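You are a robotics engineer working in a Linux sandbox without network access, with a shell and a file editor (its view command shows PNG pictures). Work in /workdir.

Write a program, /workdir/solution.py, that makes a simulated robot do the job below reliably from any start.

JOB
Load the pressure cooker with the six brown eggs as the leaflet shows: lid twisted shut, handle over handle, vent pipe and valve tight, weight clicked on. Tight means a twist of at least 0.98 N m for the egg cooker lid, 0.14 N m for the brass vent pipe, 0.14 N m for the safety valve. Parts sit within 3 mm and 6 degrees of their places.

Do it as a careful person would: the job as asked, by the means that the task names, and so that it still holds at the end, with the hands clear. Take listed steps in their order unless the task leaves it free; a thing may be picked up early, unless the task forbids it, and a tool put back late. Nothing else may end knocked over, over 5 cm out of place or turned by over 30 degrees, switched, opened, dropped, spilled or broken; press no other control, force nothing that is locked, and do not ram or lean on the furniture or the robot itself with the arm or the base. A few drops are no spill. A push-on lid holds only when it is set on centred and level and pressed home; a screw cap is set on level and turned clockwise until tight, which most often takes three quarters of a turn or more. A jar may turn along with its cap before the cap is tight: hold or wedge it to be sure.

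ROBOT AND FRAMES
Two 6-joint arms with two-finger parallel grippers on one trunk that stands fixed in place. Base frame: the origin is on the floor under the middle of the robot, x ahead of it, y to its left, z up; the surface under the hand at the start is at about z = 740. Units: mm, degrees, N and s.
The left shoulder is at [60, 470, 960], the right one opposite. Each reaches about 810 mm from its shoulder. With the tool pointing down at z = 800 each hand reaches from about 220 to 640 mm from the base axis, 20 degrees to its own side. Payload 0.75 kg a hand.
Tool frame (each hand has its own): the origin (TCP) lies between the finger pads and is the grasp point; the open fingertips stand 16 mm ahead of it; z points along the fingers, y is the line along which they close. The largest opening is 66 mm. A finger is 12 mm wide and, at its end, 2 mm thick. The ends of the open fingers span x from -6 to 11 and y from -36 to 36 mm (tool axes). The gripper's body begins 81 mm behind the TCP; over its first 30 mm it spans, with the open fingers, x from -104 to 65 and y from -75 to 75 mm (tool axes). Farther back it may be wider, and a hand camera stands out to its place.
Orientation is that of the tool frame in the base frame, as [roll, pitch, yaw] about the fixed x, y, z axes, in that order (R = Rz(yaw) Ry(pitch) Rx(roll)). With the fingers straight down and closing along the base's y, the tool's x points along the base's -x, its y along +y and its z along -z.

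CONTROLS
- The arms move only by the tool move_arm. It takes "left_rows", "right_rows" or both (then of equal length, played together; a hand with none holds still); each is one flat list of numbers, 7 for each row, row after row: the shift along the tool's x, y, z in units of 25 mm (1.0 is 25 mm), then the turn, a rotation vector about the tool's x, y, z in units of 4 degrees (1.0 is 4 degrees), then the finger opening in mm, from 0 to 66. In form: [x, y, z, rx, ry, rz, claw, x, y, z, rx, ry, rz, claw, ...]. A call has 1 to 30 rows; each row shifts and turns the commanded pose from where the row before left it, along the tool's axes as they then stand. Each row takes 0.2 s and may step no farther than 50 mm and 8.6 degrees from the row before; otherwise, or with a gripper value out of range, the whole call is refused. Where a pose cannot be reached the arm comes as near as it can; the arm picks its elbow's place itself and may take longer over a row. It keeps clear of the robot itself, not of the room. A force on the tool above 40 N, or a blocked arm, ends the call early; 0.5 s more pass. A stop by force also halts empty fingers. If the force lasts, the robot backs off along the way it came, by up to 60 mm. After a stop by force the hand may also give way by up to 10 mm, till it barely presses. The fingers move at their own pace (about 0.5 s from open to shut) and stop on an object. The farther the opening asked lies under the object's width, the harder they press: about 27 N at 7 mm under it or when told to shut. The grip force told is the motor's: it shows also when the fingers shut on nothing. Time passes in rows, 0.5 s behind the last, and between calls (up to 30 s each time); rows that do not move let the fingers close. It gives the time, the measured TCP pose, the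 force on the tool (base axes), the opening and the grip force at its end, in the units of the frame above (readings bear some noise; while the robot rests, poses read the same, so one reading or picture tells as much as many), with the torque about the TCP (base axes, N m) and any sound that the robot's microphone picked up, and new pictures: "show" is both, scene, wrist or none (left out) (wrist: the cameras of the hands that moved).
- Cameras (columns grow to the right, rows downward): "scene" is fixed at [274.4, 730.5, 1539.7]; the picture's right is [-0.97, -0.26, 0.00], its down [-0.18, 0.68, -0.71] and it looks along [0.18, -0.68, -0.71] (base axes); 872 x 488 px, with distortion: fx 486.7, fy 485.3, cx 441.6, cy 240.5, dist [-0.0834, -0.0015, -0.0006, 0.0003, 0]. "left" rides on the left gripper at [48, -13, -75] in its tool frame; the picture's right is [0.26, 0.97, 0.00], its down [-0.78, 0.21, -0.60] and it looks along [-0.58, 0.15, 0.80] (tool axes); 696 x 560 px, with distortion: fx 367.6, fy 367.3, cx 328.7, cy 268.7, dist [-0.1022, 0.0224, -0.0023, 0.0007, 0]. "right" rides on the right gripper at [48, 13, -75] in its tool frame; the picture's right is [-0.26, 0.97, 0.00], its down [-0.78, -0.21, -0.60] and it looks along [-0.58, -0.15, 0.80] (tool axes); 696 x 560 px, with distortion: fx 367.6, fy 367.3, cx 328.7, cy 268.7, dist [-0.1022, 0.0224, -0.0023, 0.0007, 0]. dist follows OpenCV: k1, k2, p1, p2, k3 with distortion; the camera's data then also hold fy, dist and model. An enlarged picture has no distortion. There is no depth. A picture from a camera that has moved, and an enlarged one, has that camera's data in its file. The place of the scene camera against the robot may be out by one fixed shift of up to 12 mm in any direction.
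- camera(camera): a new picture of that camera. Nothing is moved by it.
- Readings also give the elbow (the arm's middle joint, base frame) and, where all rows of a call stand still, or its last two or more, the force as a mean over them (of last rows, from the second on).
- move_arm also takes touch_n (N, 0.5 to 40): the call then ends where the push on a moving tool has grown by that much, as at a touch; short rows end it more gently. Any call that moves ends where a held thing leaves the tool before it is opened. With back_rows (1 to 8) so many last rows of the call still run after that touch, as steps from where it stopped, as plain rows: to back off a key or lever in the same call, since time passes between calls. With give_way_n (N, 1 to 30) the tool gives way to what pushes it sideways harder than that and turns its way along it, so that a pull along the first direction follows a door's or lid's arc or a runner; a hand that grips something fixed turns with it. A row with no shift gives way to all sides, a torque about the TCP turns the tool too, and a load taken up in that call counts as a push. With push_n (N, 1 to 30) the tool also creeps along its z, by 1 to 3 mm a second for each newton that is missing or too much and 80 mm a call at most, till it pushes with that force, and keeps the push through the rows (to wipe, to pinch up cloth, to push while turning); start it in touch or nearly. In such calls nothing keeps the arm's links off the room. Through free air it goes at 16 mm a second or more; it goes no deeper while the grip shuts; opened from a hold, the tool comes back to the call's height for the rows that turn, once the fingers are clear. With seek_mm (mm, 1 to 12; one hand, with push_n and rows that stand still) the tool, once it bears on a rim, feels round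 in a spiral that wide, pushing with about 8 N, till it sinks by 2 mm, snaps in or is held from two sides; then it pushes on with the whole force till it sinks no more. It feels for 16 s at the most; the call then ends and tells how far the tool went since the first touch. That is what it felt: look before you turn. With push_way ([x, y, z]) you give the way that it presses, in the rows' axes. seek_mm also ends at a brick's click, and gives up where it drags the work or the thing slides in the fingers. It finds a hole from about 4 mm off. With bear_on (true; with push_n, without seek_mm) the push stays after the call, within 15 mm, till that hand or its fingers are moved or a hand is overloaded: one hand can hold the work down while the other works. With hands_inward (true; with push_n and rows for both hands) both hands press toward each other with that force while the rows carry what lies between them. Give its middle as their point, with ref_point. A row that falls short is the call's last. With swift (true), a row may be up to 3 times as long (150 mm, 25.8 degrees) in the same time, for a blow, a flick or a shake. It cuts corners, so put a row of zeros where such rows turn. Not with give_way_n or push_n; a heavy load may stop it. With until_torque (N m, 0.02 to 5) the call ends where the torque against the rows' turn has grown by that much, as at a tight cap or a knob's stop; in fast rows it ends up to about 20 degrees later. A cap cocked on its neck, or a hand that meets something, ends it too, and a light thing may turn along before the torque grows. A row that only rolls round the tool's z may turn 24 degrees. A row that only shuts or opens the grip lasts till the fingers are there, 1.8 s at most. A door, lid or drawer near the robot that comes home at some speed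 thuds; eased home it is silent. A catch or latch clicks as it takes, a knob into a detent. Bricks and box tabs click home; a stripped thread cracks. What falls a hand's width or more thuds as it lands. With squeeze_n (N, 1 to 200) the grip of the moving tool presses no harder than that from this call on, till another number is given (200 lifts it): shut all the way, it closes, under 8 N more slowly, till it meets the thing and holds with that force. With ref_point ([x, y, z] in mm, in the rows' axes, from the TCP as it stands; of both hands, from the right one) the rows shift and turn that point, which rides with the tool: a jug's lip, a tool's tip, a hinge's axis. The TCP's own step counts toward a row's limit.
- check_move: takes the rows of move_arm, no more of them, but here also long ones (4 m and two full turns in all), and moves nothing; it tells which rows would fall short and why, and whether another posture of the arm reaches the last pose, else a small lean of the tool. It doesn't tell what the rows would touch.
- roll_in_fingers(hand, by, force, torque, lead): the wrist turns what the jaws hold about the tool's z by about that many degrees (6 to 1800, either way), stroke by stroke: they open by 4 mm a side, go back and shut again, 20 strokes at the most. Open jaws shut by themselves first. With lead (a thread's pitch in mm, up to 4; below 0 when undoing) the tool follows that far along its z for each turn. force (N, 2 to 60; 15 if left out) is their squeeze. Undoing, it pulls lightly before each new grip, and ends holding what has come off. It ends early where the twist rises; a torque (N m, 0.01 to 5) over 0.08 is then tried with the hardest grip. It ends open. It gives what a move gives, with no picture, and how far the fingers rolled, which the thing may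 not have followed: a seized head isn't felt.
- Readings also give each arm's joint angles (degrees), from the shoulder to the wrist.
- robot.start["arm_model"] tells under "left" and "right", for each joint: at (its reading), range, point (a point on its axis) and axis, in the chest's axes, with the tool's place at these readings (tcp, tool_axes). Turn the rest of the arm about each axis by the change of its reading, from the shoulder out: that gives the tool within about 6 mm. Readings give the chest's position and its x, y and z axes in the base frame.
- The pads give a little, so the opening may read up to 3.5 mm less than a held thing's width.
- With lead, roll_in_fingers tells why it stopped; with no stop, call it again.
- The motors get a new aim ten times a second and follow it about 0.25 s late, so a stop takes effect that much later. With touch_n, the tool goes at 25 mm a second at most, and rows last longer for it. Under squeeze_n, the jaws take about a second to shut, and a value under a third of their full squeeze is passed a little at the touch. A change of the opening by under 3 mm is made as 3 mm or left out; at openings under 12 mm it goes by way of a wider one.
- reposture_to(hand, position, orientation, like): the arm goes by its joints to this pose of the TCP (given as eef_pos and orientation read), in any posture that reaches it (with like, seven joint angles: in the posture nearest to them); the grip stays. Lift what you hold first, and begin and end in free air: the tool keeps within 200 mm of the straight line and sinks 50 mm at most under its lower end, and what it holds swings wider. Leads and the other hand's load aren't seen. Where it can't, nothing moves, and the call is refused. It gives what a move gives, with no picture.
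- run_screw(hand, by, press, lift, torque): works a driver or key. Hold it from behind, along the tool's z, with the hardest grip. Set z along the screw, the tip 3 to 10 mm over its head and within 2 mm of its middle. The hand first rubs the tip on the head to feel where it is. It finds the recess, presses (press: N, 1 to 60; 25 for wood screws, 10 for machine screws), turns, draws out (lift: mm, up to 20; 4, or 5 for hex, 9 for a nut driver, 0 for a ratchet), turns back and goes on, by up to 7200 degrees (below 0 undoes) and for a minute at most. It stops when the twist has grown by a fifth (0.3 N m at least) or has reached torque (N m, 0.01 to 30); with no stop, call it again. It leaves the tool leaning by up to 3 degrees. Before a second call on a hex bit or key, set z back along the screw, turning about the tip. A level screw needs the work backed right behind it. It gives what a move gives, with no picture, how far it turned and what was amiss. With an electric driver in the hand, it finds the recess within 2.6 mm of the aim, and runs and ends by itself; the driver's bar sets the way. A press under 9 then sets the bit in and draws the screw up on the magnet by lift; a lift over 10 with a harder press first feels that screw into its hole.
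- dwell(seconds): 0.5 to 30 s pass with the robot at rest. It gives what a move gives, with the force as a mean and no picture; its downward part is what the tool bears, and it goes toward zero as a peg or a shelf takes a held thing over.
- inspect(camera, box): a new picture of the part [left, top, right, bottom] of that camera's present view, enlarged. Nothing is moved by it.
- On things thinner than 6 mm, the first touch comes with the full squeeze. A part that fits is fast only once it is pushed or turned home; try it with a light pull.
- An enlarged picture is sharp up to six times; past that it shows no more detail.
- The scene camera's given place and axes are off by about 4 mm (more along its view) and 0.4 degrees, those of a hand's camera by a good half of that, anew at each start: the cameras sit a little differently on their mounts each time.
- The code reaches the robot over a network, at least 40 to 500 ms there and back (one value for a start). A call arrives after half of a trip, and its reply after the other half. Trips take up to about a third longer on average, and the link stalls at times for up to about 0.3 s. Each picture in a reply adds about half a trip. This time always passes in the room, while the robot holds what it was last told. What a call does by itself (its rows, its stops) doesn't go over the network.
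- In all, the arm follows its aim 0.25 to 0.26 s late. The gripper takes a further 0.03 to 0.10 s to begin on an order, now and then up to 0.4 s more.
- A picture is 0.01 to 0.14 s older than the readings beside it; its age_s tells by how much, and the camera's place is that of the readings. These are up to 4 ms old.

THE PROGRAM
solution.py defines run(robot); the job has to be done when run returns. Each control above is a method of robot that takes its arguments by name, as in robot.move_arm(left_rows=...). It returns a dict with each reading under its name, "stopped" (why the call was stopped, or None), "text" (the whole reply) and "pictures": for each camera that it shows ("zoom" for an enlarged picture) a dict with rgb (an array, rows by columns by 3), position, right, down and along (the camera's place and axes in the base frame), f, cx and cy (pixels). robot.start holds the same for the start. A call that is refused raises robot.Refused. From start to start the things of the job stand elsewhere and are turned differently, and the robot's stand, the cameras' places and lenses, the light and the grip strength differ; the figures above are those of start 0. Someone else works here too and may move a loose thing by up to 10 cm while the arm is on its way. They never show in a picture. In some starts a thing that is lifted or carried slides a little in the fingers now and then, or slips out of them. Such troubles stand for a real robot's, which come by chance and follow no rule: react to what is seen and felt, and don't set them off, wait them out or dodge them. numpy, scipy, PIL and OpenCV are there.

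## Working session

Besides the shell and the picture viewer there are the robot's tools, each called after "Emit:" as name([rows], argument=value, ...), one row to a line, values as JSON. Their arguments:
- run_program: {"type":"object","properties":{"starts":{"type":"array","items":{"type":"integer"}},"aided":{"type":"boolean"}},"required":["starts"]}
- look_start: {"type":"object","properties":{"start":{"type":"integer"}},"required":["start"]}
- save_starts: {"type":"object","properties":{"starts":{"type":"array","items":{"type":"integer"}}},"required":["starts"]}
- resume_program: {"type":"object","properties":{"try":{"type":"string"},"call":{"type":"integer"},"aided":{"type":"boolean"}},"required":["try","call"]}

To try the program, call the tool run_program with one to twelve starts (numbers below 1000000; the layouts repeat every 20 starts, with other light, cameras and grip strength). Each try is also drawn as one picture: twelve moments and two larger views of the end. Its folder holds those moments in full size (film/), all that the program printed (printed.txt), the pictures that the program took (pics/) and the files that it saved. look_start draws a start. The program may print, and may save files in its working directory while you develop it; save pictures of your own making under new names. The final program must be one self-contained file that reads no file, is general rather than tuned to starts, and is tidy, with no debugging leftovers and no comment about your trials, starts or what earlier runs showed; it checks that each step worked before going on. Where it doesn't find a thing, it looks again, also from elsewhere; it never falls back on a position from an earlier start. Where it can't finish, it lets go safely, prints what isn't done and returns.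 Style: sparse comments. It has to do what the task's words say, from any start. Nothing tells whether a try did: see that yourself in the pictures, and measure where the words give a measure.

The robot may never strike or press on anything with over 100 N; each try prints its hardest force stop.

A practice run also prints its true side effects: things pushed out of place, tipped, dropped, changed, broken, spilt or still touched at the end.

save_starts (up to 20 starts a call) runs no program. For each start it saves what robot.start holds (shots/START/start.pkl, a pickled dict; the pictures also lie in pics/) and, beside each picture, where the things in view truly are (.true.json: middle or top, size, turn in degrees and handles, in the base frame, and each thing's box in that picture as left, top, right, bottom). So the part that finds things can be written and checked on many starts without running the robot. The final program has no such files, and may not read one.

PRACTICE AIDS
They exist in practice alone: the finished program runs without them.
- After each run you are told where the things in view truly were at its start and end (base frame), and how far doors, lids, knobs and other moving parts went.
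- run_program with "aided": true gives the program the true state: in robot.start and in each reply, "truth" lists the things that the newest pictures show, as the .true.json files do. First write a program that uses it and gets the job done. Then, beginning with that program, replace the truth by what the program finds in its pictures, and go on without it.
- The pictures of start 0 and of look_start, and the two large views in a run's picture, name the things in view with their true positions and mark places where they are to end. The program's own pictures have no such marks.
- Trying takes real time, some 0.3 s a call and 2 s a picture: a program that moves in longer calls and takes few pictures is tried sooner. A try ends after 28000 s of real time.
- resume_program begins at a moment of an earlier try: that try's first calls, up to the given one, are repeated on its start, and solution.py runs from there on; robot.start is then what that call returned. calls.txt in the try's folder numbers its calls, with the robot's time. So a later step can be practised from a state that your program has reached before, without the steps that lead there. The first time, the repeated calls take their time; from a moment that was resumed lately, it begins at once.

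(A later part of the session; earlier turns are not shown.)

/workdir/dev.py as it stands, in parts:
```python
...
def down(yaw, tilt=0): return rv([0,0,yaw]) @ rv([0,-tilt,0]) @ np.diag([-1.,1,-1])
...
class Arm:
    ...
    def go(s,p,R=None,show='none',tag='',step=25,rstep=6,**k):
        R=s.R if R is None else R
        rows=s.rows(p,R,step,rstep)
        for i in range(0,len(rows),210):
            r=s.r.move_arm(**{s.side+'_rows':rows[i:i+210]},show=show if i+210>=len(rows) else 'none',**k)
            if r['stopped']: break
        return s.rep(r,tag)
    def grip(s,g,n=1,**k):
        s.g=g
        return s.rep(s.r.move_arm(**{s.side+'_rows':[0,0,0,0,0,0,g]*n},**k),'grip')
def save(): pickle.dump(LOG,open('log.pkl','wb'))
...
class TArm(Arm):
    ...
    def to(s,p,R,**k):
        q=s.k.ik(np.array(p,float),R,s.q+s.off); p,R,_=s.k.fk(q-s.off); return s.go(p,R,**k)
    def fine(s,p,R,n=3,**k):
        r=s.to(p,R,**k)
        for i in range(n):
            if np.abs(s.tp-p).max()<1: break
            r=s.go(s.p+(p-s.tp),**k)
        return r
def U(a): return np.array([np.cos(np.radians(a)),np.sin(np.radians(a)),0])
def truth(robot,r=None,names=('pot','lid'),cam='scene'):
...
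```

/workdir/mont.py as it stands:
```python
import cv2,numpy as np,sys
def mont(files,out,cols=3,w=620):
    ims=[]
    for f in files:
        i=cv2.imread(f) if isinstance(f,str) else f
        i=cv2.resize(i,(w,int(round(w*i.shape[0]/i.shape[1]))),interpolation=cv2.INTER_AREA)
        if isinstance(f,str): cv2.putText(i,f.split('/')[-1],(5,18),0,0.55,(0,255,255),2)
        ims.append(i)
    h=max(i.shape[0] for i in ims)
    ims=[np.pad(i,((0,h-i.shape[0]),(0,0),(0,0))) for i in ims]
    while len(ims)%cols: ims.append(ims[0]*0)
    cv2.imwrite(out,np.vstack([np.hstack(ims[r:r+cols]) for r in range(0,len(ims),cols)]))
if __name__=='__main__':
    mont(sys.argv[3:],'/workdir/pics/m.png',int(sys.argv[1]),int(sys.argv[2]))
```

Emit:
run_program(starts=[0], aided=true)

```text
start 0: the program crashed; ended at 41 s after 29 calls; force stops 0; side effects: pc pot is still touched; pc lid is still touched; picture: runs/009_start0/film.png
truly, at the start (base frame, mm): egg rack middle [570.0, -275.0, 797.0], turned -90.0 degrees; brown egg middle [433.0, -270.0, 785.0], turned -90.0 degrees; brown egg middle [433.0, -335.0, 785.0], turned -90.0 degrees; brown egg middle [433.0, -400.0, 785.0], turned -90.0 degrees; brown egg middle [371.0, -270.0, 785.0], turned -90.0 degrees; brown egg middle [371.0, -335.0, 785.0], turned -90.0 degrees; brown egg middle [371.0, -400.0, 785.0], turned -90.0 degrees; egg cooker lid middle [502.0, 237.0, 779.0], turned -55.0 degrees; brass vent pipe middle [380.0, 370.0, 777.0], turned -90.0 degrees; safety valve middle [380.0, 305.0, 768.0], turned -90.0 degrees; whistle weight middle [380.0, 240.0, 770.0], turned -90.0 degrees; egg cooker pot middle [508.0, -51.0, 802.0], turned -50.0 degrees; cooker parts board middle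 [500.0, -20.0, 754.0], turned -90.0 degrees
truly, at the end (base frame, mm): egg rack middle [570.0, -275.0, 797.0], turned -90.0 degrees; brown egg middle [433.0, -270.0, 785.0], turned -90.0 degrees; brown egg middle [433.0, -335.0, 785.0], turned -90.0 degrees; brown egg middle [433.0, -400.0, 785.0], turned -90.0 degrees; brown egg middle [371.0, -270.0, 785.0], turned -90.0 degrees; brown egg middle [371.0, -400.0, 785.0], turned -90.0 degrees; egg cooker lid middle [491.0, 241.0, 897.0], turned -56.0 degrees; brass vent pipe middle [380.0, 370.0, 777.0], turned -90.0 degrees; safety valve middle [380.0, 305.0, 768.0], turned -90.0 degrees; whistle weight middle [380.0, 240.0, 770.0], turned -90.0 degrees; cooker parts board middle [500.0, -20.0, 754.0], turned -90.0 degrees; egg cooker pot middle [441.0, 74.0, 802.0], turned -38.0 degrees
 {}
   TRUTH pot [470.9 112.2 802. ] 232.0 tilt 0 [752.0, 852.0] {}
 right 35.3 cmd [306.  -90.8 867.6] err [ 4.9  4.8 -1. ] [-4.1  2.7  0.1] F [4.4, 7.0, -2.9] [-0.13, -0.01, -0.03] gap 66.1 0.1 None []
      true [315.8 -88.  865.2] [ 0.386  0.489 -0.783] q [ 58.2  13.1 123.2 -34.6   5.7  40.1] ["right hand out of reach, approached as far as the arm can: row 8 (row 8: the arm can't take that pose from this posture; short by 8.0 mm and 4.0 degrees)"]
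 right 36.6 cmd [330.9 -59.9 827.6] err [-1.6  1.   1.3] [-3.9  2.6  0. ] F [-2.7, -3.9, 3.6] [-0.12, -0.06, -0.03] gap 66.1 0.1 None []
      true [335.9 -60.4 828.5] [ 0.399  0.488 -0.776] q [ 58.2  23.  116.7 -69.9   3.7  75.5] []
 right 37.6 cmd [332.9 -57.5 829.1] err [-0.7  2.4  0.2] [-3.7  2.1  0.2] F [-3.7, -4.9, 3.8] [-0.04, -0.01, -0.07] gap 66.1 0.1 None []
      true [339.3 -57.1 829. ] [ 0.405  0.492 -0.771] q [ 58.1  23.5 115.9 -72.2   3.7  77.4] []
 right 38.5 cmd [331.4 -58.4 830.1] err [ 0.9  3.4 -0.7] [-3.5  2.3  0. ] F [-1.1, -1.2, -0.1] [0.01, 0.04, -0.03] gap 66.1 0.0 None []
      true [339.1 -57.2 828.9] [ 0.404  0.492 -0.772] q [ 58.1  23.5 115.9 -71.2   3.7  76.7] []
 right 39.3 cmd [330.2 -59.2 831.2] err [ 1.9  4.1 -2. ] [-3.7  2.3  0.1] F [1.0, 2.2, -1.3] [0.04, 0.04, 0.02] gap 66.1 0.1 None []
      true [338.8 -57.4 828.6] [ 0.402  0.491 -0.773] q [ 58.1  23.5 115.9 -69.6   3.7  75.1] []
grip right 40.5 cmd [330.2 -59.2 831.2] err [ 1.7  4.  -2.1] [-3.6  2.5  0.1] F [1.8, 3.3, 0.0] [-0.01, -0.07, -0.09] gap 29.6 27.0 None []
      true [338.3 -57.3 828.3] [ 0.399  0.491 -0.774] q [ 58.1  23.5 115.9 -67.9   3.6  73.5] []
   TRUTH lid [539.5 273.7 897. ] 214.0 tilt 1 [865.0, 928.0] {}
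   TRUTH pot [470.9 112.2 802. ] 232.0 tilt 0 [752.0, 852.0] {}
Traceback (most recent call last):
  File "solution.py", line 20, in run
    L.fine(c+U(a+45)*65+935*Z,down(a+45-180),show='both'); truth(robot)
    ~~~~~~^^^^^^^^^^^^^^^^^^^^^^^^^^^^^^^^^^^^^^^^^^^^^^^
  File "/workdir/dev.py", line 65, in fine
    r=s.to(p,R,**k)
  File "/workdir/dev.py", line 63, in to
    q=s.k.ik(np.array(p,float),R,s.q+s.off); p,R,_=s.k.fk(q-s.off); return s.go(p,R,**k)
                                                          ~^~~~~~
TypeError: unsupported operand type(s) for -: 'NoneType' and 'float'
```

```bash
cd /workdir/runs/009_start0; grep -v '^      true' printed.txt | cut -c1-200 | head -24; tail -1 calls.txt; cd pics; python3 /workdir/mont.py 3 620 $(ls *left.png | tail -n +2 | head -2) $(ls *right.png | tail -1) $(ls *left.png | tail -1) $(ls *scene.png | tail -1)
```

```text
 left 3.2 cmd [403.2 304.4 924.3] err [ 1.1 -3.5  2.7] [-1.2 -0.2  0.2] F [0.3, -1.9, 2.4] [-0.03, 0.11, 0.13] gap 66.1 0.1 None []
 right 6.1 cmd [ 441.3 -104.3  920.5] err [-3.  -0.6 -1.6] [-0.4  0.5 -0.2] F [-8.1, -6.7, -1.1] [-0.09, 0.01, -0.11] gap 66.1 0.0 None []
 right 7.5 cmd [ 441.2 -104.3  832.7] err [1.6 3.8 5.5] [ 0.4 -0.2 -0.1] F [1.1, 1.4, 2.6] [-0.06, 0.03, -0.1] gap 66.1 0.1 None []
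 right 8.4 cmd [ 439.5 -108.1  827.4] err [1.9 3.8 2.9] [ 0.2 -0.1 -0.1] F [1.6, 2.8, 2.3] [-0.08, 0.05, -0.1] gap 66.1 0.0 None []
 right 9.2 cmd [ 439.2 -108.   830. ] err [ 1.5  3.2 -1.2] [ 0.   0.  -0.1] F [3.2, 4.1, 0.5] [0.06, -0.09, -0.02] gap 66.1 0.0 None []
 right 10.1 cmd [ 439.4 -107.4  833.6] err [-0.1  0.9 -4.8] [-0.3  0.4 -0.1] F [3.4, 3.8, -0.9] [0.04, -0.07, -0.05] gap 66.1 0.0 None []
grip right 11.5 cmd [ 439.4 -107.4  833.6] err [-0.5  0.8 -4.7] [-0.3  0.5 -0.1] F [5.9, 6.9, 0.0] [-0.27, 0.1, -0.05] gap 29.6 26.9 None []
 right 14.6 cmd [353.7 -83.4 832.5] err [11.7 -6.  -3.8] [-0.4 -0.1 -1.5] F [8.8, 5.0, -0.3] [-0.07, 0.1, -0.18] gap 29.6 26.9 None []
 left 16.4 cmd [498.2 235.6 852. ] err [-3.1  2.  -0.7] [-0.7  0.7 -0. ] F [-8.0, 5.1, 0.8] [-0.08, -0.03, -0.08] gap 66.1 0.1 None []
 left 17.7 cmd [496.9 235.3 793.8] err [ 1.1 -1.2  4.9] [-0.8  0.1  0.3] F [1.5, -1.1, 3.1] [-0.05, 0.09, -0.01] gap 66.1 0.1 None []
 left 18.5 cmd [496.3 236.5 789.5] err [ 1.5 -2.6  5.8] [-0.8  0.1  0.3] F [0.2, 0.1, 6.6] [0.11, 0.2, 0.02] gap 66.1 0.0 None []
 left 19.4 cmd [495.  237.7 787.7] err [ 2.7 -3.7  7.6] [-0.9 -0.1  0.2] F [5.4, -1.8, 11.4] [0.32, 0.38, 0.07] gap 66.1 0.0 None []
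 left 20.2 cmd [493.9 238.9 786.5] err [ 3.8 -4.9  8.9] [-0.9 -0.2  0.2] F [3.8, -2.0, 10.0] [0.35, 0.38, 0.1] gap 66.1 0.1 None []
grip left 21.7 cmd [493.9 238.9 786.5] err [ 3.5 -4.8  8.8] [-1.  -0.6  0.1] F [-3.5, 2.2, 7.6] [-0.09, -0.18, 0.11] gap 27.7 27.2 None []
lift left 23.2 cmd [493.9 238.9 806.5] err [ -1.6  -2.  -11.3] [-0.2  1.   0.1] F [3.8, -1.0, -4.2] [-0.24, -0.35, -0.02] gap 27.7 27.4 None []
   TRUTH lid [544.9 273.6 779. ] 215.0 tilt 0 [752.0, 806.0] {}
   TRUTH pot [465.5   2.1 802. ] 223.0 tilt 0 [752.0, 852.0] {}
lift left 26.5 cmd [493.9 238.9 926.5] err [ -7.5   0.3 -18.7] [0.7 2.4 0.3] F [1.7, -0.9, -7.7] [-0.04, -0.02, 0.1] gap 27.7 26.8 None []
   TRUTH lid [538.5 274.7 892. ] 214.0 tilt 2 [859.0, 925.0] {}
   TRUTH pot [465.5   2.1 802. ] 223.0 tilt 0 [752.0, 852.0] {}
 right 30.1 cmd [376.8  17.5 832.9] err [  8.3 -10.4  -5.9] [-1.3  0.4 -1.9] F [-8.6, -15.2, -0.5] [-0.06, 0.24, -0.32] gap 30.0 27.2 None []
grip right 31.4 cmd [376.8  17.5 832.9] err [ 2.6 -0.6 -0.3] [-0.4 -0.2 -0.2] F [-2.1, -2.4, 1.5] [-0.06, 0.04, -0.09] gap 66.1 0.1 None []
 right 32.8 cmd [342.3 -31.7 912.9] err [  4.1  -2.2 -12.1] [-1.   0.3 -0.2] F [7.2, 10.0, -0.7] [-0.11, -0.02, -0.03] gap 66.1 0.1 None []
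   TRUTH lid [539.5 273.7 895. ] 214.0 tilt 2 [863.0, 927.0] {}
29 40.8 s camera
```

View /workdir/pics/m.png

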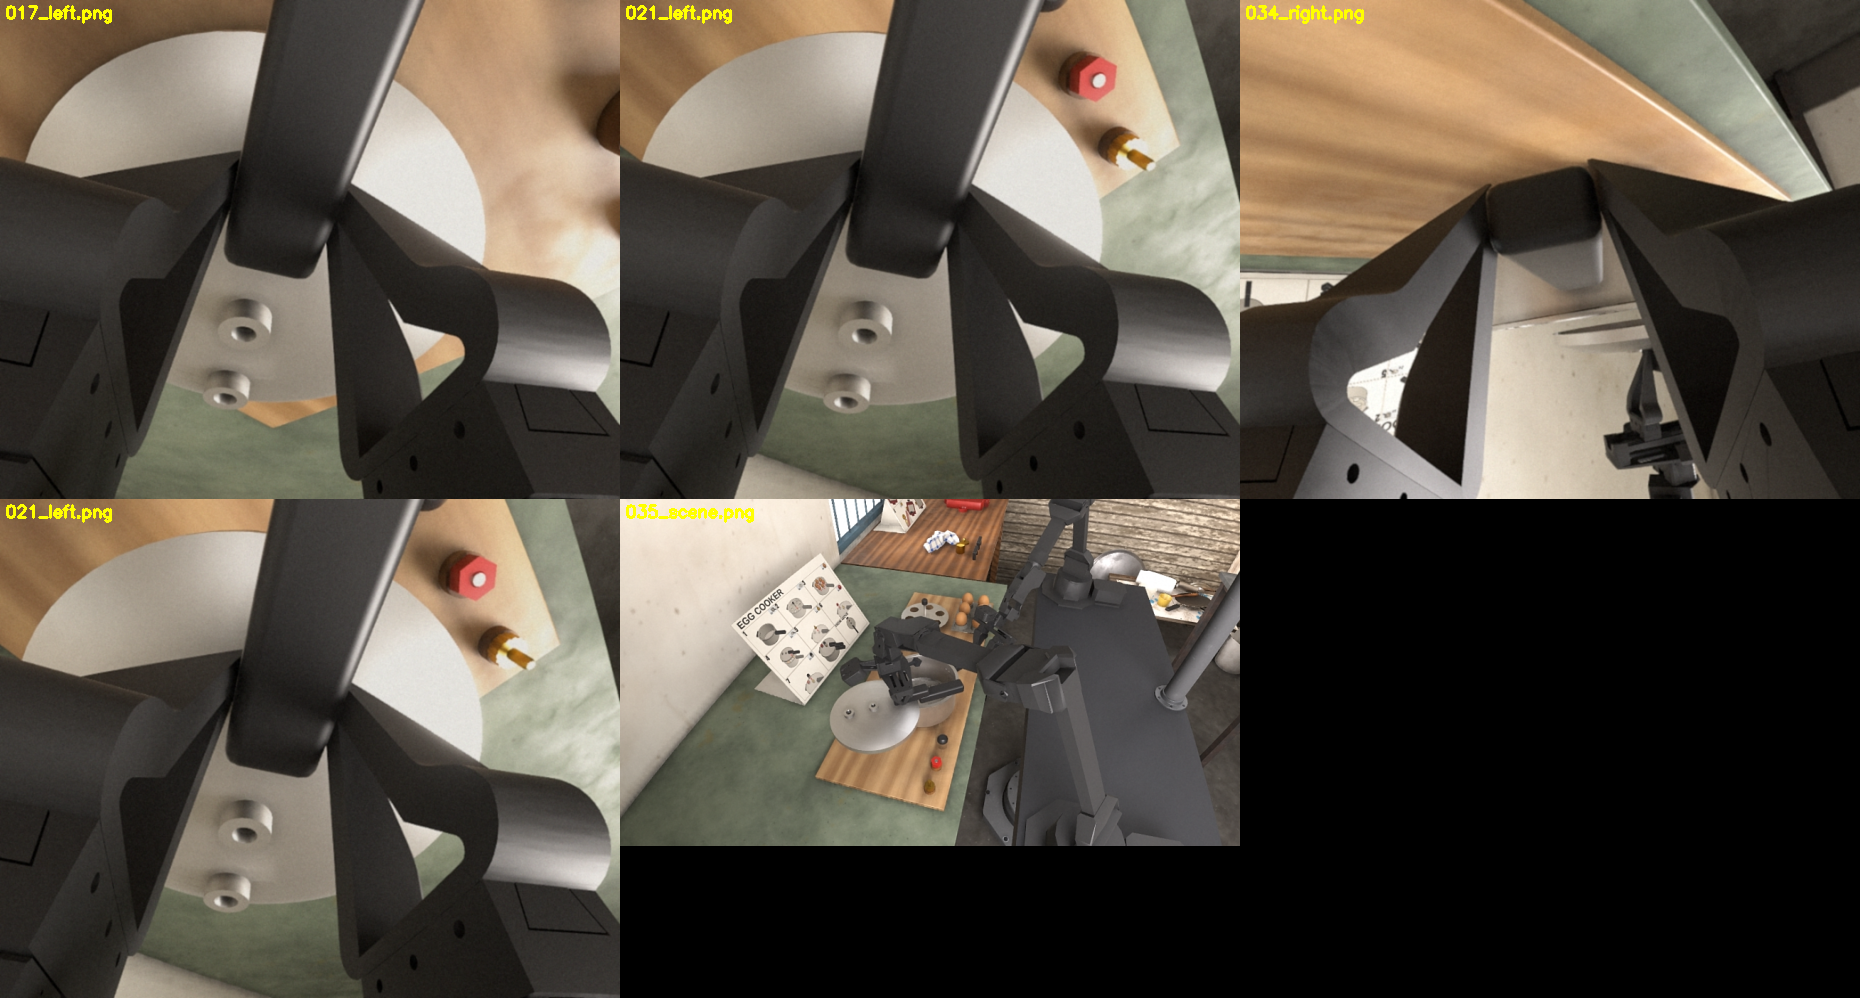

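```bash
cd /workdir; cat > solution.py <<'EOF'
import sys; sys.path.insert(0,'/workdir')
from dev import *
Z=np.array([0,0,1.])
def run(robot):
    L=TArm(robot,'left'); R=TArm(robot,'right')
    L.to([400,300,930],down(35))
    c=np.array([545,-20,0.]); g=c+U(220)*135
    R.to(g+920*Z,down(40)); R.fine(g+836*Z,down(40),n=1); R.grip(0,2)
    R.to(np.array([425,0,836])+U(220)*135,down(40),step=8)
    c=np.array([550.6,270,0]); g=c+U(215)*65
    L.to(g+860*Z,down(35)); L.fine(g+807*Z,down(35),n=1); L.grip(0,3)
    L.go(L.p+150*Z,step=10,tag='lift')
    R.to(np.array([425,135,836])+U(220)*135,down(40,0),step=8)
    R.grip(66,2); R.go(R.p+70*Z)
    t=truth(robot); c,a=t['pot']; c[2]=0
    g=c+U(a)*205
    R.to(g+890*Z,down(a-180)); R.fine(g+838*Z,down(a-180),n=1); R.grip(0,2)
    t=truth(robot); c,a=t['pot']; c[2]=0
    L.fine(c+U(a+60)*65+925*Z,down(a+60-180),n=1)
    for i in range(2):
        t=truth(robot); d=t['pot'][0]-t['lid'][0]; d[2]=0
        L.go(L.p+d)
    truth(robot); robot.camera(camera='right')
    for i in range(9):
        L.go(L.p-4*Z,tag='down'); truth(robot)
    L.go(L.p,show='both'); robot.camera(camera='right')
    save()
EOF
sed -i "s/^        print('      true'.*/        print('      true',s.tp.round(1),s.tR[:,2].round(3),[l for l in r['text'].split('\\\\n') if 'reach' in l or 'sound' in l or 'heard' in l]); return r/" dev.py; grep -n "true'" dev.py
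```

```text
61:        print('      true',s.tp.round(1),s.tR[:,2].round(3),[l for l in r['text'].split('\n') if 'reach' in l or 'sound' in l or 'heard' in l]); return r
```

Emit:
run_program(starts=[0], aided=true)

```text
start 0: the program ran to its end; ended at 52 s after 48 calls; force stops 0; side effects: pc pot is still touched; pc lid is still touched; picture: runs/010_start0/film.png
truly, at the start (base frame, mm): egg rack middle [570.0, -275.0, 797.0], turned -90.0 degrees; brown egg middle [433.0, -270.0, 785.0], turned -90.0 degrees; brown egg middle [433.0, -335.0, 785.0], turned -90.0 degrees; brown egg middle [433.0, -400.0, 785.0], turned -90.0 degrees; brown egg middle [371.0, -270.0, 785.0], turned -90.0 degrees; brown egg middle [371.0, -335.0, 785.0], turned -90.0 degrees; brown egg middle [371.0, -400.0, 785.0], turned -90.0 degrees; egg cooker lid middle [502.0, 237.0, 779.0], turned -55.0 degrees; brass vent pipe middle [380.0, 370.0, 777.0], turned -90.0 degrees; safety valve middle [380.0, 305.0, 768.0], turned -90.0 degrees; whistle weight middle [380.0, 240.0, 770.0], turned -90.0 degrees; egg cooker pot middle [508.0, -51.0, 802.0], turned -50.0 degrees; cooker parts board middle [500.0, -20.0, 754.0], turned -90.0 degrees
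truly, at the end (base frame, mm): egg rack middle [570.0, -275.0, 797.0], turned -90.0 degrees; brown egg middle [433.0, -400.0, 785.0], turned -90.0 degrees; brown egg middle [371.0, -270.0, 785.0], turned -90.0 degrees; brown egg middle [371.0, -335.0, 785.0], turned -90.0 degrees; brown egg middle [371.0, -400.0, 785.0], turned -90.0 degrees; egg cooker lid middle [445.0, 70.0, 870.0], turned 10.0 degrees; brass vent pipe middle [380.0, 370.0, 777.0], turned -90.0 degrees; safety valve middle [380.0, 305.0, 768.0], turned -90.0 degrees; whistle weight middle [380.0, 240.0, 770.0], turned -90.0 degrees; egg cooker pot middle [397.0, 98.0, 802.0], turned -51.0 degrees; cooker parts board middle [500.0, -20.0, 754.0], turned -90.0 degrees; cooker leaflet middle [885.0, -13.0, 873.0], turned -95.0 degrees
[434.7 129.5 802. ] 219.0 tilt 0 [752.0, 852.0] {}
down left 44.3 cmd [450.3  62.6 907.2] err [ 0.4  0.1 -3.3] [-0.2  0.4 -0.3] F [1.8, -1.6, -1.9] [-0.12, 0.03, -0.13] gap 27.7 27.1 None []
      true [449.8  60.8 912.9] [-0.007 -0.004 -1.   ] []
   TRUTH lid [436.8 127.8 886. ] 279.0 tilt 1 [856.0, 917.0] {}
   TRUTH pot [434.7 129.5 802. ] 219.0 tilt 0 [752.0, 852.0] {}
down left 45.4 cmd [450.3  62.6 903.2] err [ 0.6 -0.4 -0.7] [-0.3  0.3 -0.3] F [1.5, -2.3, -0.7] [-0.07, 0.06, -0.1] gap 27.7 27.2 None []
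      true [450.1  60.5 911.3] [-0.006 -0.006 -1.   ] []
   TRUTH lid [436.8 127.8 885. ] 279.0 tilt 1 [855.0, 915.0] {}
   TRUTH pot [434.7 129.5 802. ] 219.0 tilt 0 [752.0, 852.0] {}
down left 46.5 cmd [450.3  62.6 899.2] err [ 0.7 -0.4 -0. ] [-0.4  0.3 -0.2] F [1.6, -2.6, -0.8] [-0.07, 0.05, -0.13] gap 27.7 27.0 None []
      true [450.1  60.5 908.6] [-0.004 -0.007 -1.   ] []
   TRUTH lid [436.8 127.8 882. ] 279.0 tilt 1 [852.0, 911.0] {}
   TRUTH pot [434.7 129.5 802. ] 219.0 tilt 0 [752.0, 852.0] {}
down left 47.6 cmd [450.3  62.6 895.2] err [ 0.7 -0.7  0.5] [-0.5  0.2 -0.2] F [2.1, -1.4, 0.0] [-0.05, 0.08, -0.07] gap 27.7 26.9 None []
      true [450.3  60.3 905. ] [-0.003 -0.008 -1.   ] []
   TRUTH lid [436.8 126.8 878. ] 279.0 tilt 1 [849.0, 908.0] {}
   TRUTH pot [434.7 129.5 802. ] 219.0 tilt 0 [752.0, 852.0] {}
down left 48.7 cmd [450.3  62.6 891.2] err [ 0.7 -0.5  1.7] [-0.4  0.3 -0.2] F [0.7, -0.5, 1.1] [0.05, 0.2, -0.08] gap 27.7 27.2 None []
      true [449.5  59.7 902.4] [-0.003 -0.008 -1.   ] []
   TRUTH lid [436.8 127.8 875. ] 279.0 tilt 1 [846.0, 905.0] {}
   TRUTH pot [434.7 129.5 802. ] 219.0 tilt 0 [752.0, 852.0] {}
down left 49.8 cmd [450.3  62.6 887.2] err [-0.2  0.4  1.3] [-0.2  0.4 -0.1] F [1.2, -0.2, 0.3] [0.08, 0.16, -0.06] gap 27.7 27.2 None []
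      true [448.7  60.6 897.7] [-0.007 -0.004 -1.   ] []
   TRUTH lid [435.8 127.8 871. ] 279.0 tilt 1 [840.0, 902.0] {}
   TRUTH pot [434.7 129.5 802. ] 219.0 tilt 0 [752.0, 852.0] {}
down left 50.9 cmd [450.3  62.6 883.2] err [0.2 0.1 4. ] [-0.3  0.3  0. ] F [-0.4, 1.3, 4.9] [-0.09, 0.2, -0.01] gap 27.7 26.9 None []
      true [449.   60.2 895.6] [-0.006 -0.006 -1.   ] []
   TRUTH lid [434.8 127.6 870. ] 280.0 tilt 1 [839.0, 901.0] {}
   TRUTH pot [434.7 128.5 802. ] 219.0 tilt 0 [752.0, 852.0] {}
 left 52.0 cmd [450.3  62.6 883.2] err [0.3 0.  4. ] [-0.4  0.3  0. ] F [-1.9, 1.5, 5.7] [-0.1, 0.21, 0.0] gap 27.7 27.5 None []
      true [449.   60.2 895.6] [-0.006 -0.006 -1.   ] []
```

```bash
cd /workdir/runs/010_start0; grep  'down\|TRUTH lid' printed.txt | cut -c1-170 | tail -22; tail -1 calls.txt; cd pics; python3 /workdir/mont.py 2 700 $(ls *right.png | tail -2) $(ls *left.png | tail -1) $(ls *scene.png | tail -1)
```

```text
   TRUTH lid [544.5 271.7 913. ] 214.0 tilt 2 [880.0, 946.0] {}
   TRUTH lid [431.8 132.8 899. ] 279.0 tilt 1 [867.0, 931.0] {}
   TRUTH lid [434.8 129.8 899. ] 279.0 tilt 1 [867.0, 931.0] {}
   TRUTH lid [434.8 129.8 899. ] 279.0 tilt 1 [867.0, 930.0] {}
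down left 41.9 cmd [450.3  62.6 915.2] err [ 0.1  0.5 -1.4] [-0.1  0.5 -0.2] F [-5.2, 7.1, -1.6] [-0.1, 0.05, -0.09] gap 27.7 26.9 None []
   TRUTH lid [435.8 127.8 896. ] 279.0 tilt 1 [866.0, 927.0] {}
down left 43.1 cmd [450.3  62.6 911.2] err [ 1.1 -0.7 -0.1] [-0.4  0.3 -0.2] F [3.1, -2.6, -0.7] [-0.12, 0.08, -0.1] gap 27.7 26.9 None []
   TRUTH lid [436.8 127.8 893. ] 279.0 tilt 1 [863.0, 923.0] {}
down left 44.3 cmd [450.3  62.6 907.2] err [ 0.4  0.1 -3.3] [-0.2  0.4 -0.3] F [1.8, -1.6, -1.9] [-0.12, 0.03, -0.13] gap 27.7 27.1 None []
   TRUTH lid [436.8 127.8 886. ] 279.0 tilt 1 [856.0, 917.0] {}
down left 45.4 cmd [450.3  62.6 903.2] err [ 0.6 -0.4 -0.7] [-0.3  0.3 -0.3] F [1.5, -2.3, -0.7] [-0.07, 0.06, -0.1] gap 27.7 27.2 None []
   TRUTH lid [436.8 127.8 885. ] 279.0 tilt 1 [855.0, 915.0] {}
down left 46.5 cmd [450.3  62.6 899.2] err [ 0.7 -0.4 -0. ] [-0.4  0.3 -0.2] F [1.6, -2.6, -0.8] [-0.07, 0.05, -0.13] gap 27.7 27.0 None []
   TRUTH lid [436.8 127.8 882. ] 279.0 tilt 1 [852.0, 911.0] {}
down left 47.6 cmd [450.3  62.6 895.2] err [ 0.7 -0.7  0.5] [-0.5  0.2 -0.2] F [2.1, -1.4, 0.0] [-0.05, 0.08, -0.07] gap 27.7 26.9 None []
   TRUTH lid [436.8 126.8 878. ] 279.0 tilt 1 [849.0, 908.0] {}
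down left 48.7 cmd [450.3  62.6 891.2] err [ 0.7 -0.5  1.7] [-0.4  0.3 -0.2] F [0.7, -0.5, 1.1] [0.05, 0.2, -0.08] gap 27.7 27.2 None []
   TRUTH lid [436.8 127.8 875. ] 279.0 tilt 1 [846.0, 905.0] {}
down left 49.8 cmd [450.3  62.6 887.2] err [-0.2  0.4  1.3] [-0.2  0.4 -0.1] F [1.2, -0.2, 0.3] [0.08, 0.16, -0.06] gap 27.7 27.2 None []
   TRUTH lid [435.8 127.8 871. ] 279.0 tilt 1 [840.0, 902.0] {}
down left 50.9 cmd [450.3  62.6 883.2] err [0.2 0.1 4. ] [-0.3  0.3  0. ] F [-0.4, 1.3, 4.9] [-0.09, 0.2, -0.01] gap 27.7 26.9 None []
   TRUTH lid [434.8 127.6 870. ] 280.0 tilt 1 [839.0, 901.0] {}
48 52.3 s camera
```

View /workdir/pics/m.png

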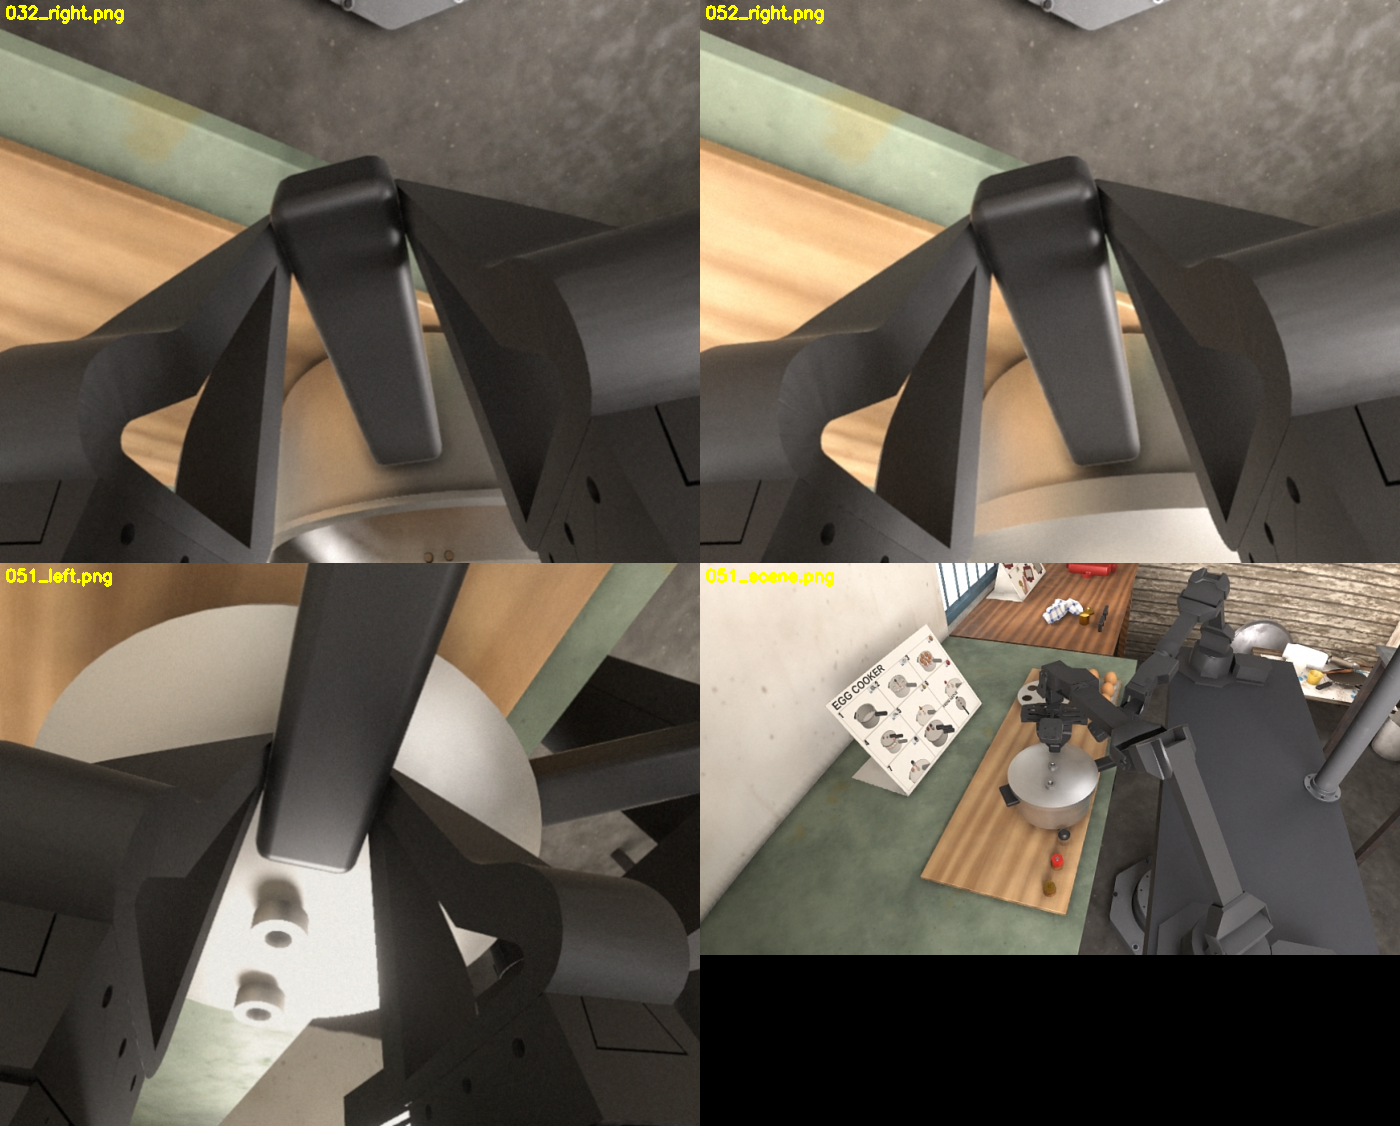

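```bash
cd /workdir; ls; cat dev.py; cat solution.py
```

```text
__pycache__
ba.pkl
ba.py
ba2.pkl
ba2.py
dev.py
geo.py
mont.py
pics
runs
shots
solution.py
start0
t1.py
t2.py
t3.py
t4.py
import numpy as np, cv2, pickle, os, sys, time
from scipy.spatial.transform import Rotation as Rot
def Rof(o): return Rot.from_euler('xyz', o, degrees=True).as_matrix()
def rv(v): return Rot.from_rotvec(np.radians(v)).as_matrix()
def down(yaw, tilt=0): return rv([0,0,yaw]) @ rv([0,-tilt,0]) @ np.diag([-1.,1,-1])
LOG=[]
class Arm:
    def __init__(s, robot, side):
        s.r=robot; s.side=side; st=robot.start
        s.p=np.array(st[side+'_eef_pos']); s.R=Rof(st[side+'_orientation']); s.g=66 if st[side+'_gripper_force']<3 else 0
    def rows(s, p, R, step=25, rstep=6):
        p=np.array(p,float)
        r=Rot.from_matrix(s.R.T@R).as_rotvec()
        n=max(1,int(np.ceil(max(np.linalg.norm(p-s.p)/step, np.degrees(np.linalg.norm(r))/rstep))))
        d=(p-s.p)/n; out=[]
        for i in range(n):
            out+=list(s.R.T@d/25)+list(np.degrees(r)/n/4)+[s.g]
            s.R=s.R@Rot.from_rotvec(r/n).as_matrix(); s.p=s.p+d
        return [float(v) for v in out]
    def rep(s,r,tag):
        pm=np.array(r[s.side+'_eef_pos']); Rm=Rof(r[s.side+'_orientation'])
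        print(tag,s.side,r['clock'],'cmd',s.p.round(1),'err',(pm-s.p).round(1),np.degrees(Rot.from_matrix(Rm@s.R.T).as_rotvec()).round(1),'F',r[s.side+'_force'],r[s.side+'_moment'],'gap',r[s.side+'_finger_gap'],r[s.side+'_gripper_force'],r['stopped'],
              [l for l in r['text'].split('\n') if not l.startswith(('left','right','chest','clock'))])
        LOG.append((tag,s.side,s.p.copy(),s.R.copy(),r))
        if np.linalg.norm(pm-s.p)>25 or r['stopped']: s.p,s.R=pm,Rm
        return r
    def go(s,p,R=None,show='none',tag='',step=25,rstep=6,**k):
        R=s.R if R is None else R
        rows=s.rows(p,R,step,rstep)
        for i in range(0,len(rows),210):
            r=s.r.move_arm(**{s.side+'_rows':rows[i:i+210]},show=show if i+210>=len(rows) else 'none',**k)
            if r['stopped']: break
        return s.rep(r,tag)
    def grip(s,g,n=1,**k):
        s.g=g
        return s.rep(s.r.move_arm(**{s.side+'_rows':[0,0,0,0,0,0,g]*n},**k),'grip')
def save(): pickle.dump(LOG,open('log.pkl','wb'))
IX=[0,1,3,4,5,6]
class Kin:
    def __init__(s,st,side):
        m=st['arm_model'][side]; c=np.array(st['chest position'])
        s.at=np.array(m['at'])[IX]; s.pt=np.array(m['point'])[IX]+c; s.ax=np.array(m['axis'])[IX]; s.tcp=m['tcp']+c; s.R=np.array(m['tool_axes']).T
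    def fk(s,q):
        R=np.eye(3); t=np.zeros(3); A=[];P=[]
        for j in range(6):
            A.append(R@s.ax[j]); P.append(R@s.pt[j]+t); Rj=rv(s.ax[j]*(q[j]-s.at[j])); t=t+R@(s.pt[j]-Rj@s.pt[j]); R=R@Rj
        p=R@s.tcp+t; A=np.array(A)
        return p,R@s.R,np.vstack([np.radians(np.cross(A,p-np.array(P))).T,A.T])
    def ik(s,p,R,q):
        q=np.array(q,float)
        for i in range(60):
            p1,R1,J=s.fk(q); e=np.r_[p-p1,np.degrees(Rot.from_matrix(R@R1.T).as_rotvec())]
            if np.abs(e).max()<.02: return q
            d=np.linalg.solve(J.T@J+1e-3*np.eye(6),J.T@e); q+=d*min(1,15/np.abs(d).max())
OFF0={'right':[-0.35,0.39,-0.6,0.35,1.09,-1.79],'left':[-1.26,-1.17,0.34,4.28,-0.22,-0.49]}
class TArm(Arm):
    def __init__(s,robot,side):
        Arm.__init__(s,robot,side); s.k=Kin(pickle.load(open('/workdir/shots/0/start.pkl','rb')),side); s.off=np.array(OFF0[side]); s.q=np.array(robot.start[side+'_joint angles'])[IX]
    def rep(s,r,tag):
        Arm.rep(s,r,tag); s.q=np.array(r[s.side+'_joint angles'])[IX]; s.tp,s.tR,_=s.k.fk(s.q+s.off)
        print('      true',s.tp.round(1),s.tR[:,2].round(3),[l for l in r['text'].split('\n') if 'reach' in l or 'sound' in l or 'heard' in l]); return r
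    def to(s,p,R,**k):
        q=s.k.ik(np.array(p,float),R,s.q+s.off); p,R,_=s.k.fk(q-s.off); return s.go(p,R,**k)
    def fine(s,p,R,n=3,**k):
        r=s.to(p,R,**k)
        for i in range(n):
            if np.abs(s.tp-p).max()<1: break
            r=s.go(s.p+(p-s.tp),**k)
        return r
def U(a): return np.array([np.cos(np.radians(a)),np.sin(np.radians(a)),0])
def truth(robot,r=None,names=('pot','lid'),cam='scene'):
    r=r or robot.camera(camera=cam); out={}
    for t in r['truth']:
        n=t['name'].split()[-1]
        if n in names:
            c=np.array(t['centre']); a=t['yaw']+270
            if n=='pot': c=c-48.5*U(a)
            if n=='lid': c=c-58.5*U(a)
            out[n]=(c,a); print('   TRUTH',n,c.round(1),a,'tilt',t['tilt'],t['foot_top_z'],{k:v for k,v in t.items() if k not in('name','centre','size','yaw','tilt','foot_top_z','box')})
    return out
import sys; sys.path.insert(0,'/workdir')
from dev import *
Z=np.array([0,0,1.])
def run(robot):
    L=TArm(robot,'left'); R=TArm(robot,'right')
    L.to([400,300,930],down(35))
    c=np.array([545,-20,0.]); g=c+U(220)*135
    R.to(g+920*Z,down(40)); R.fine(g+836*Z,down(40),n=1); R.grip(0,2)
    R.to(np.array([425,0,836])+U(220)*135,down(40),step=8)
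    c=np.array([550.6,270,0]); g=c+U(215)*65
    L.to(g+860*Z,down(35)); L.fine(g+807*Z,down(35),n=1); L.grip(0,3)
    L.go(L.p+150*Z,step=10,tag='lift')
    R.to(np.array([425,135,836])+U(220)*135,down(40,0),step=8)
    R.grip(66,2); R.go(R.p+70*Z)
    t=truth(robot); c,a=t['pot']; c[2]=0
    g=c+U(a)*205
    R.to(g+890*Z,down(a-180)); R.fine(g+838*Z,down(a-180),n=1); R.grip(0,2)
    t=truth(robot); c,a=t['pot']; c[2]=0
    L.fine(c+U(a+60)*65+925*Z,down(a+60-180),n=1)
    for i in range(2):
        t=truth(robot); d=t['pot'][0]-t['lid'][0]; d[2]=0
        L.go(L.p+d)
    truth(robot); robot.camera(camera='right')
    for i in range(9):
        L.go(L.p-4*Z,tag='down'); truth(robot)
    L.go(L.p,show='both'); robot.camera(camera='right')
    save()
```

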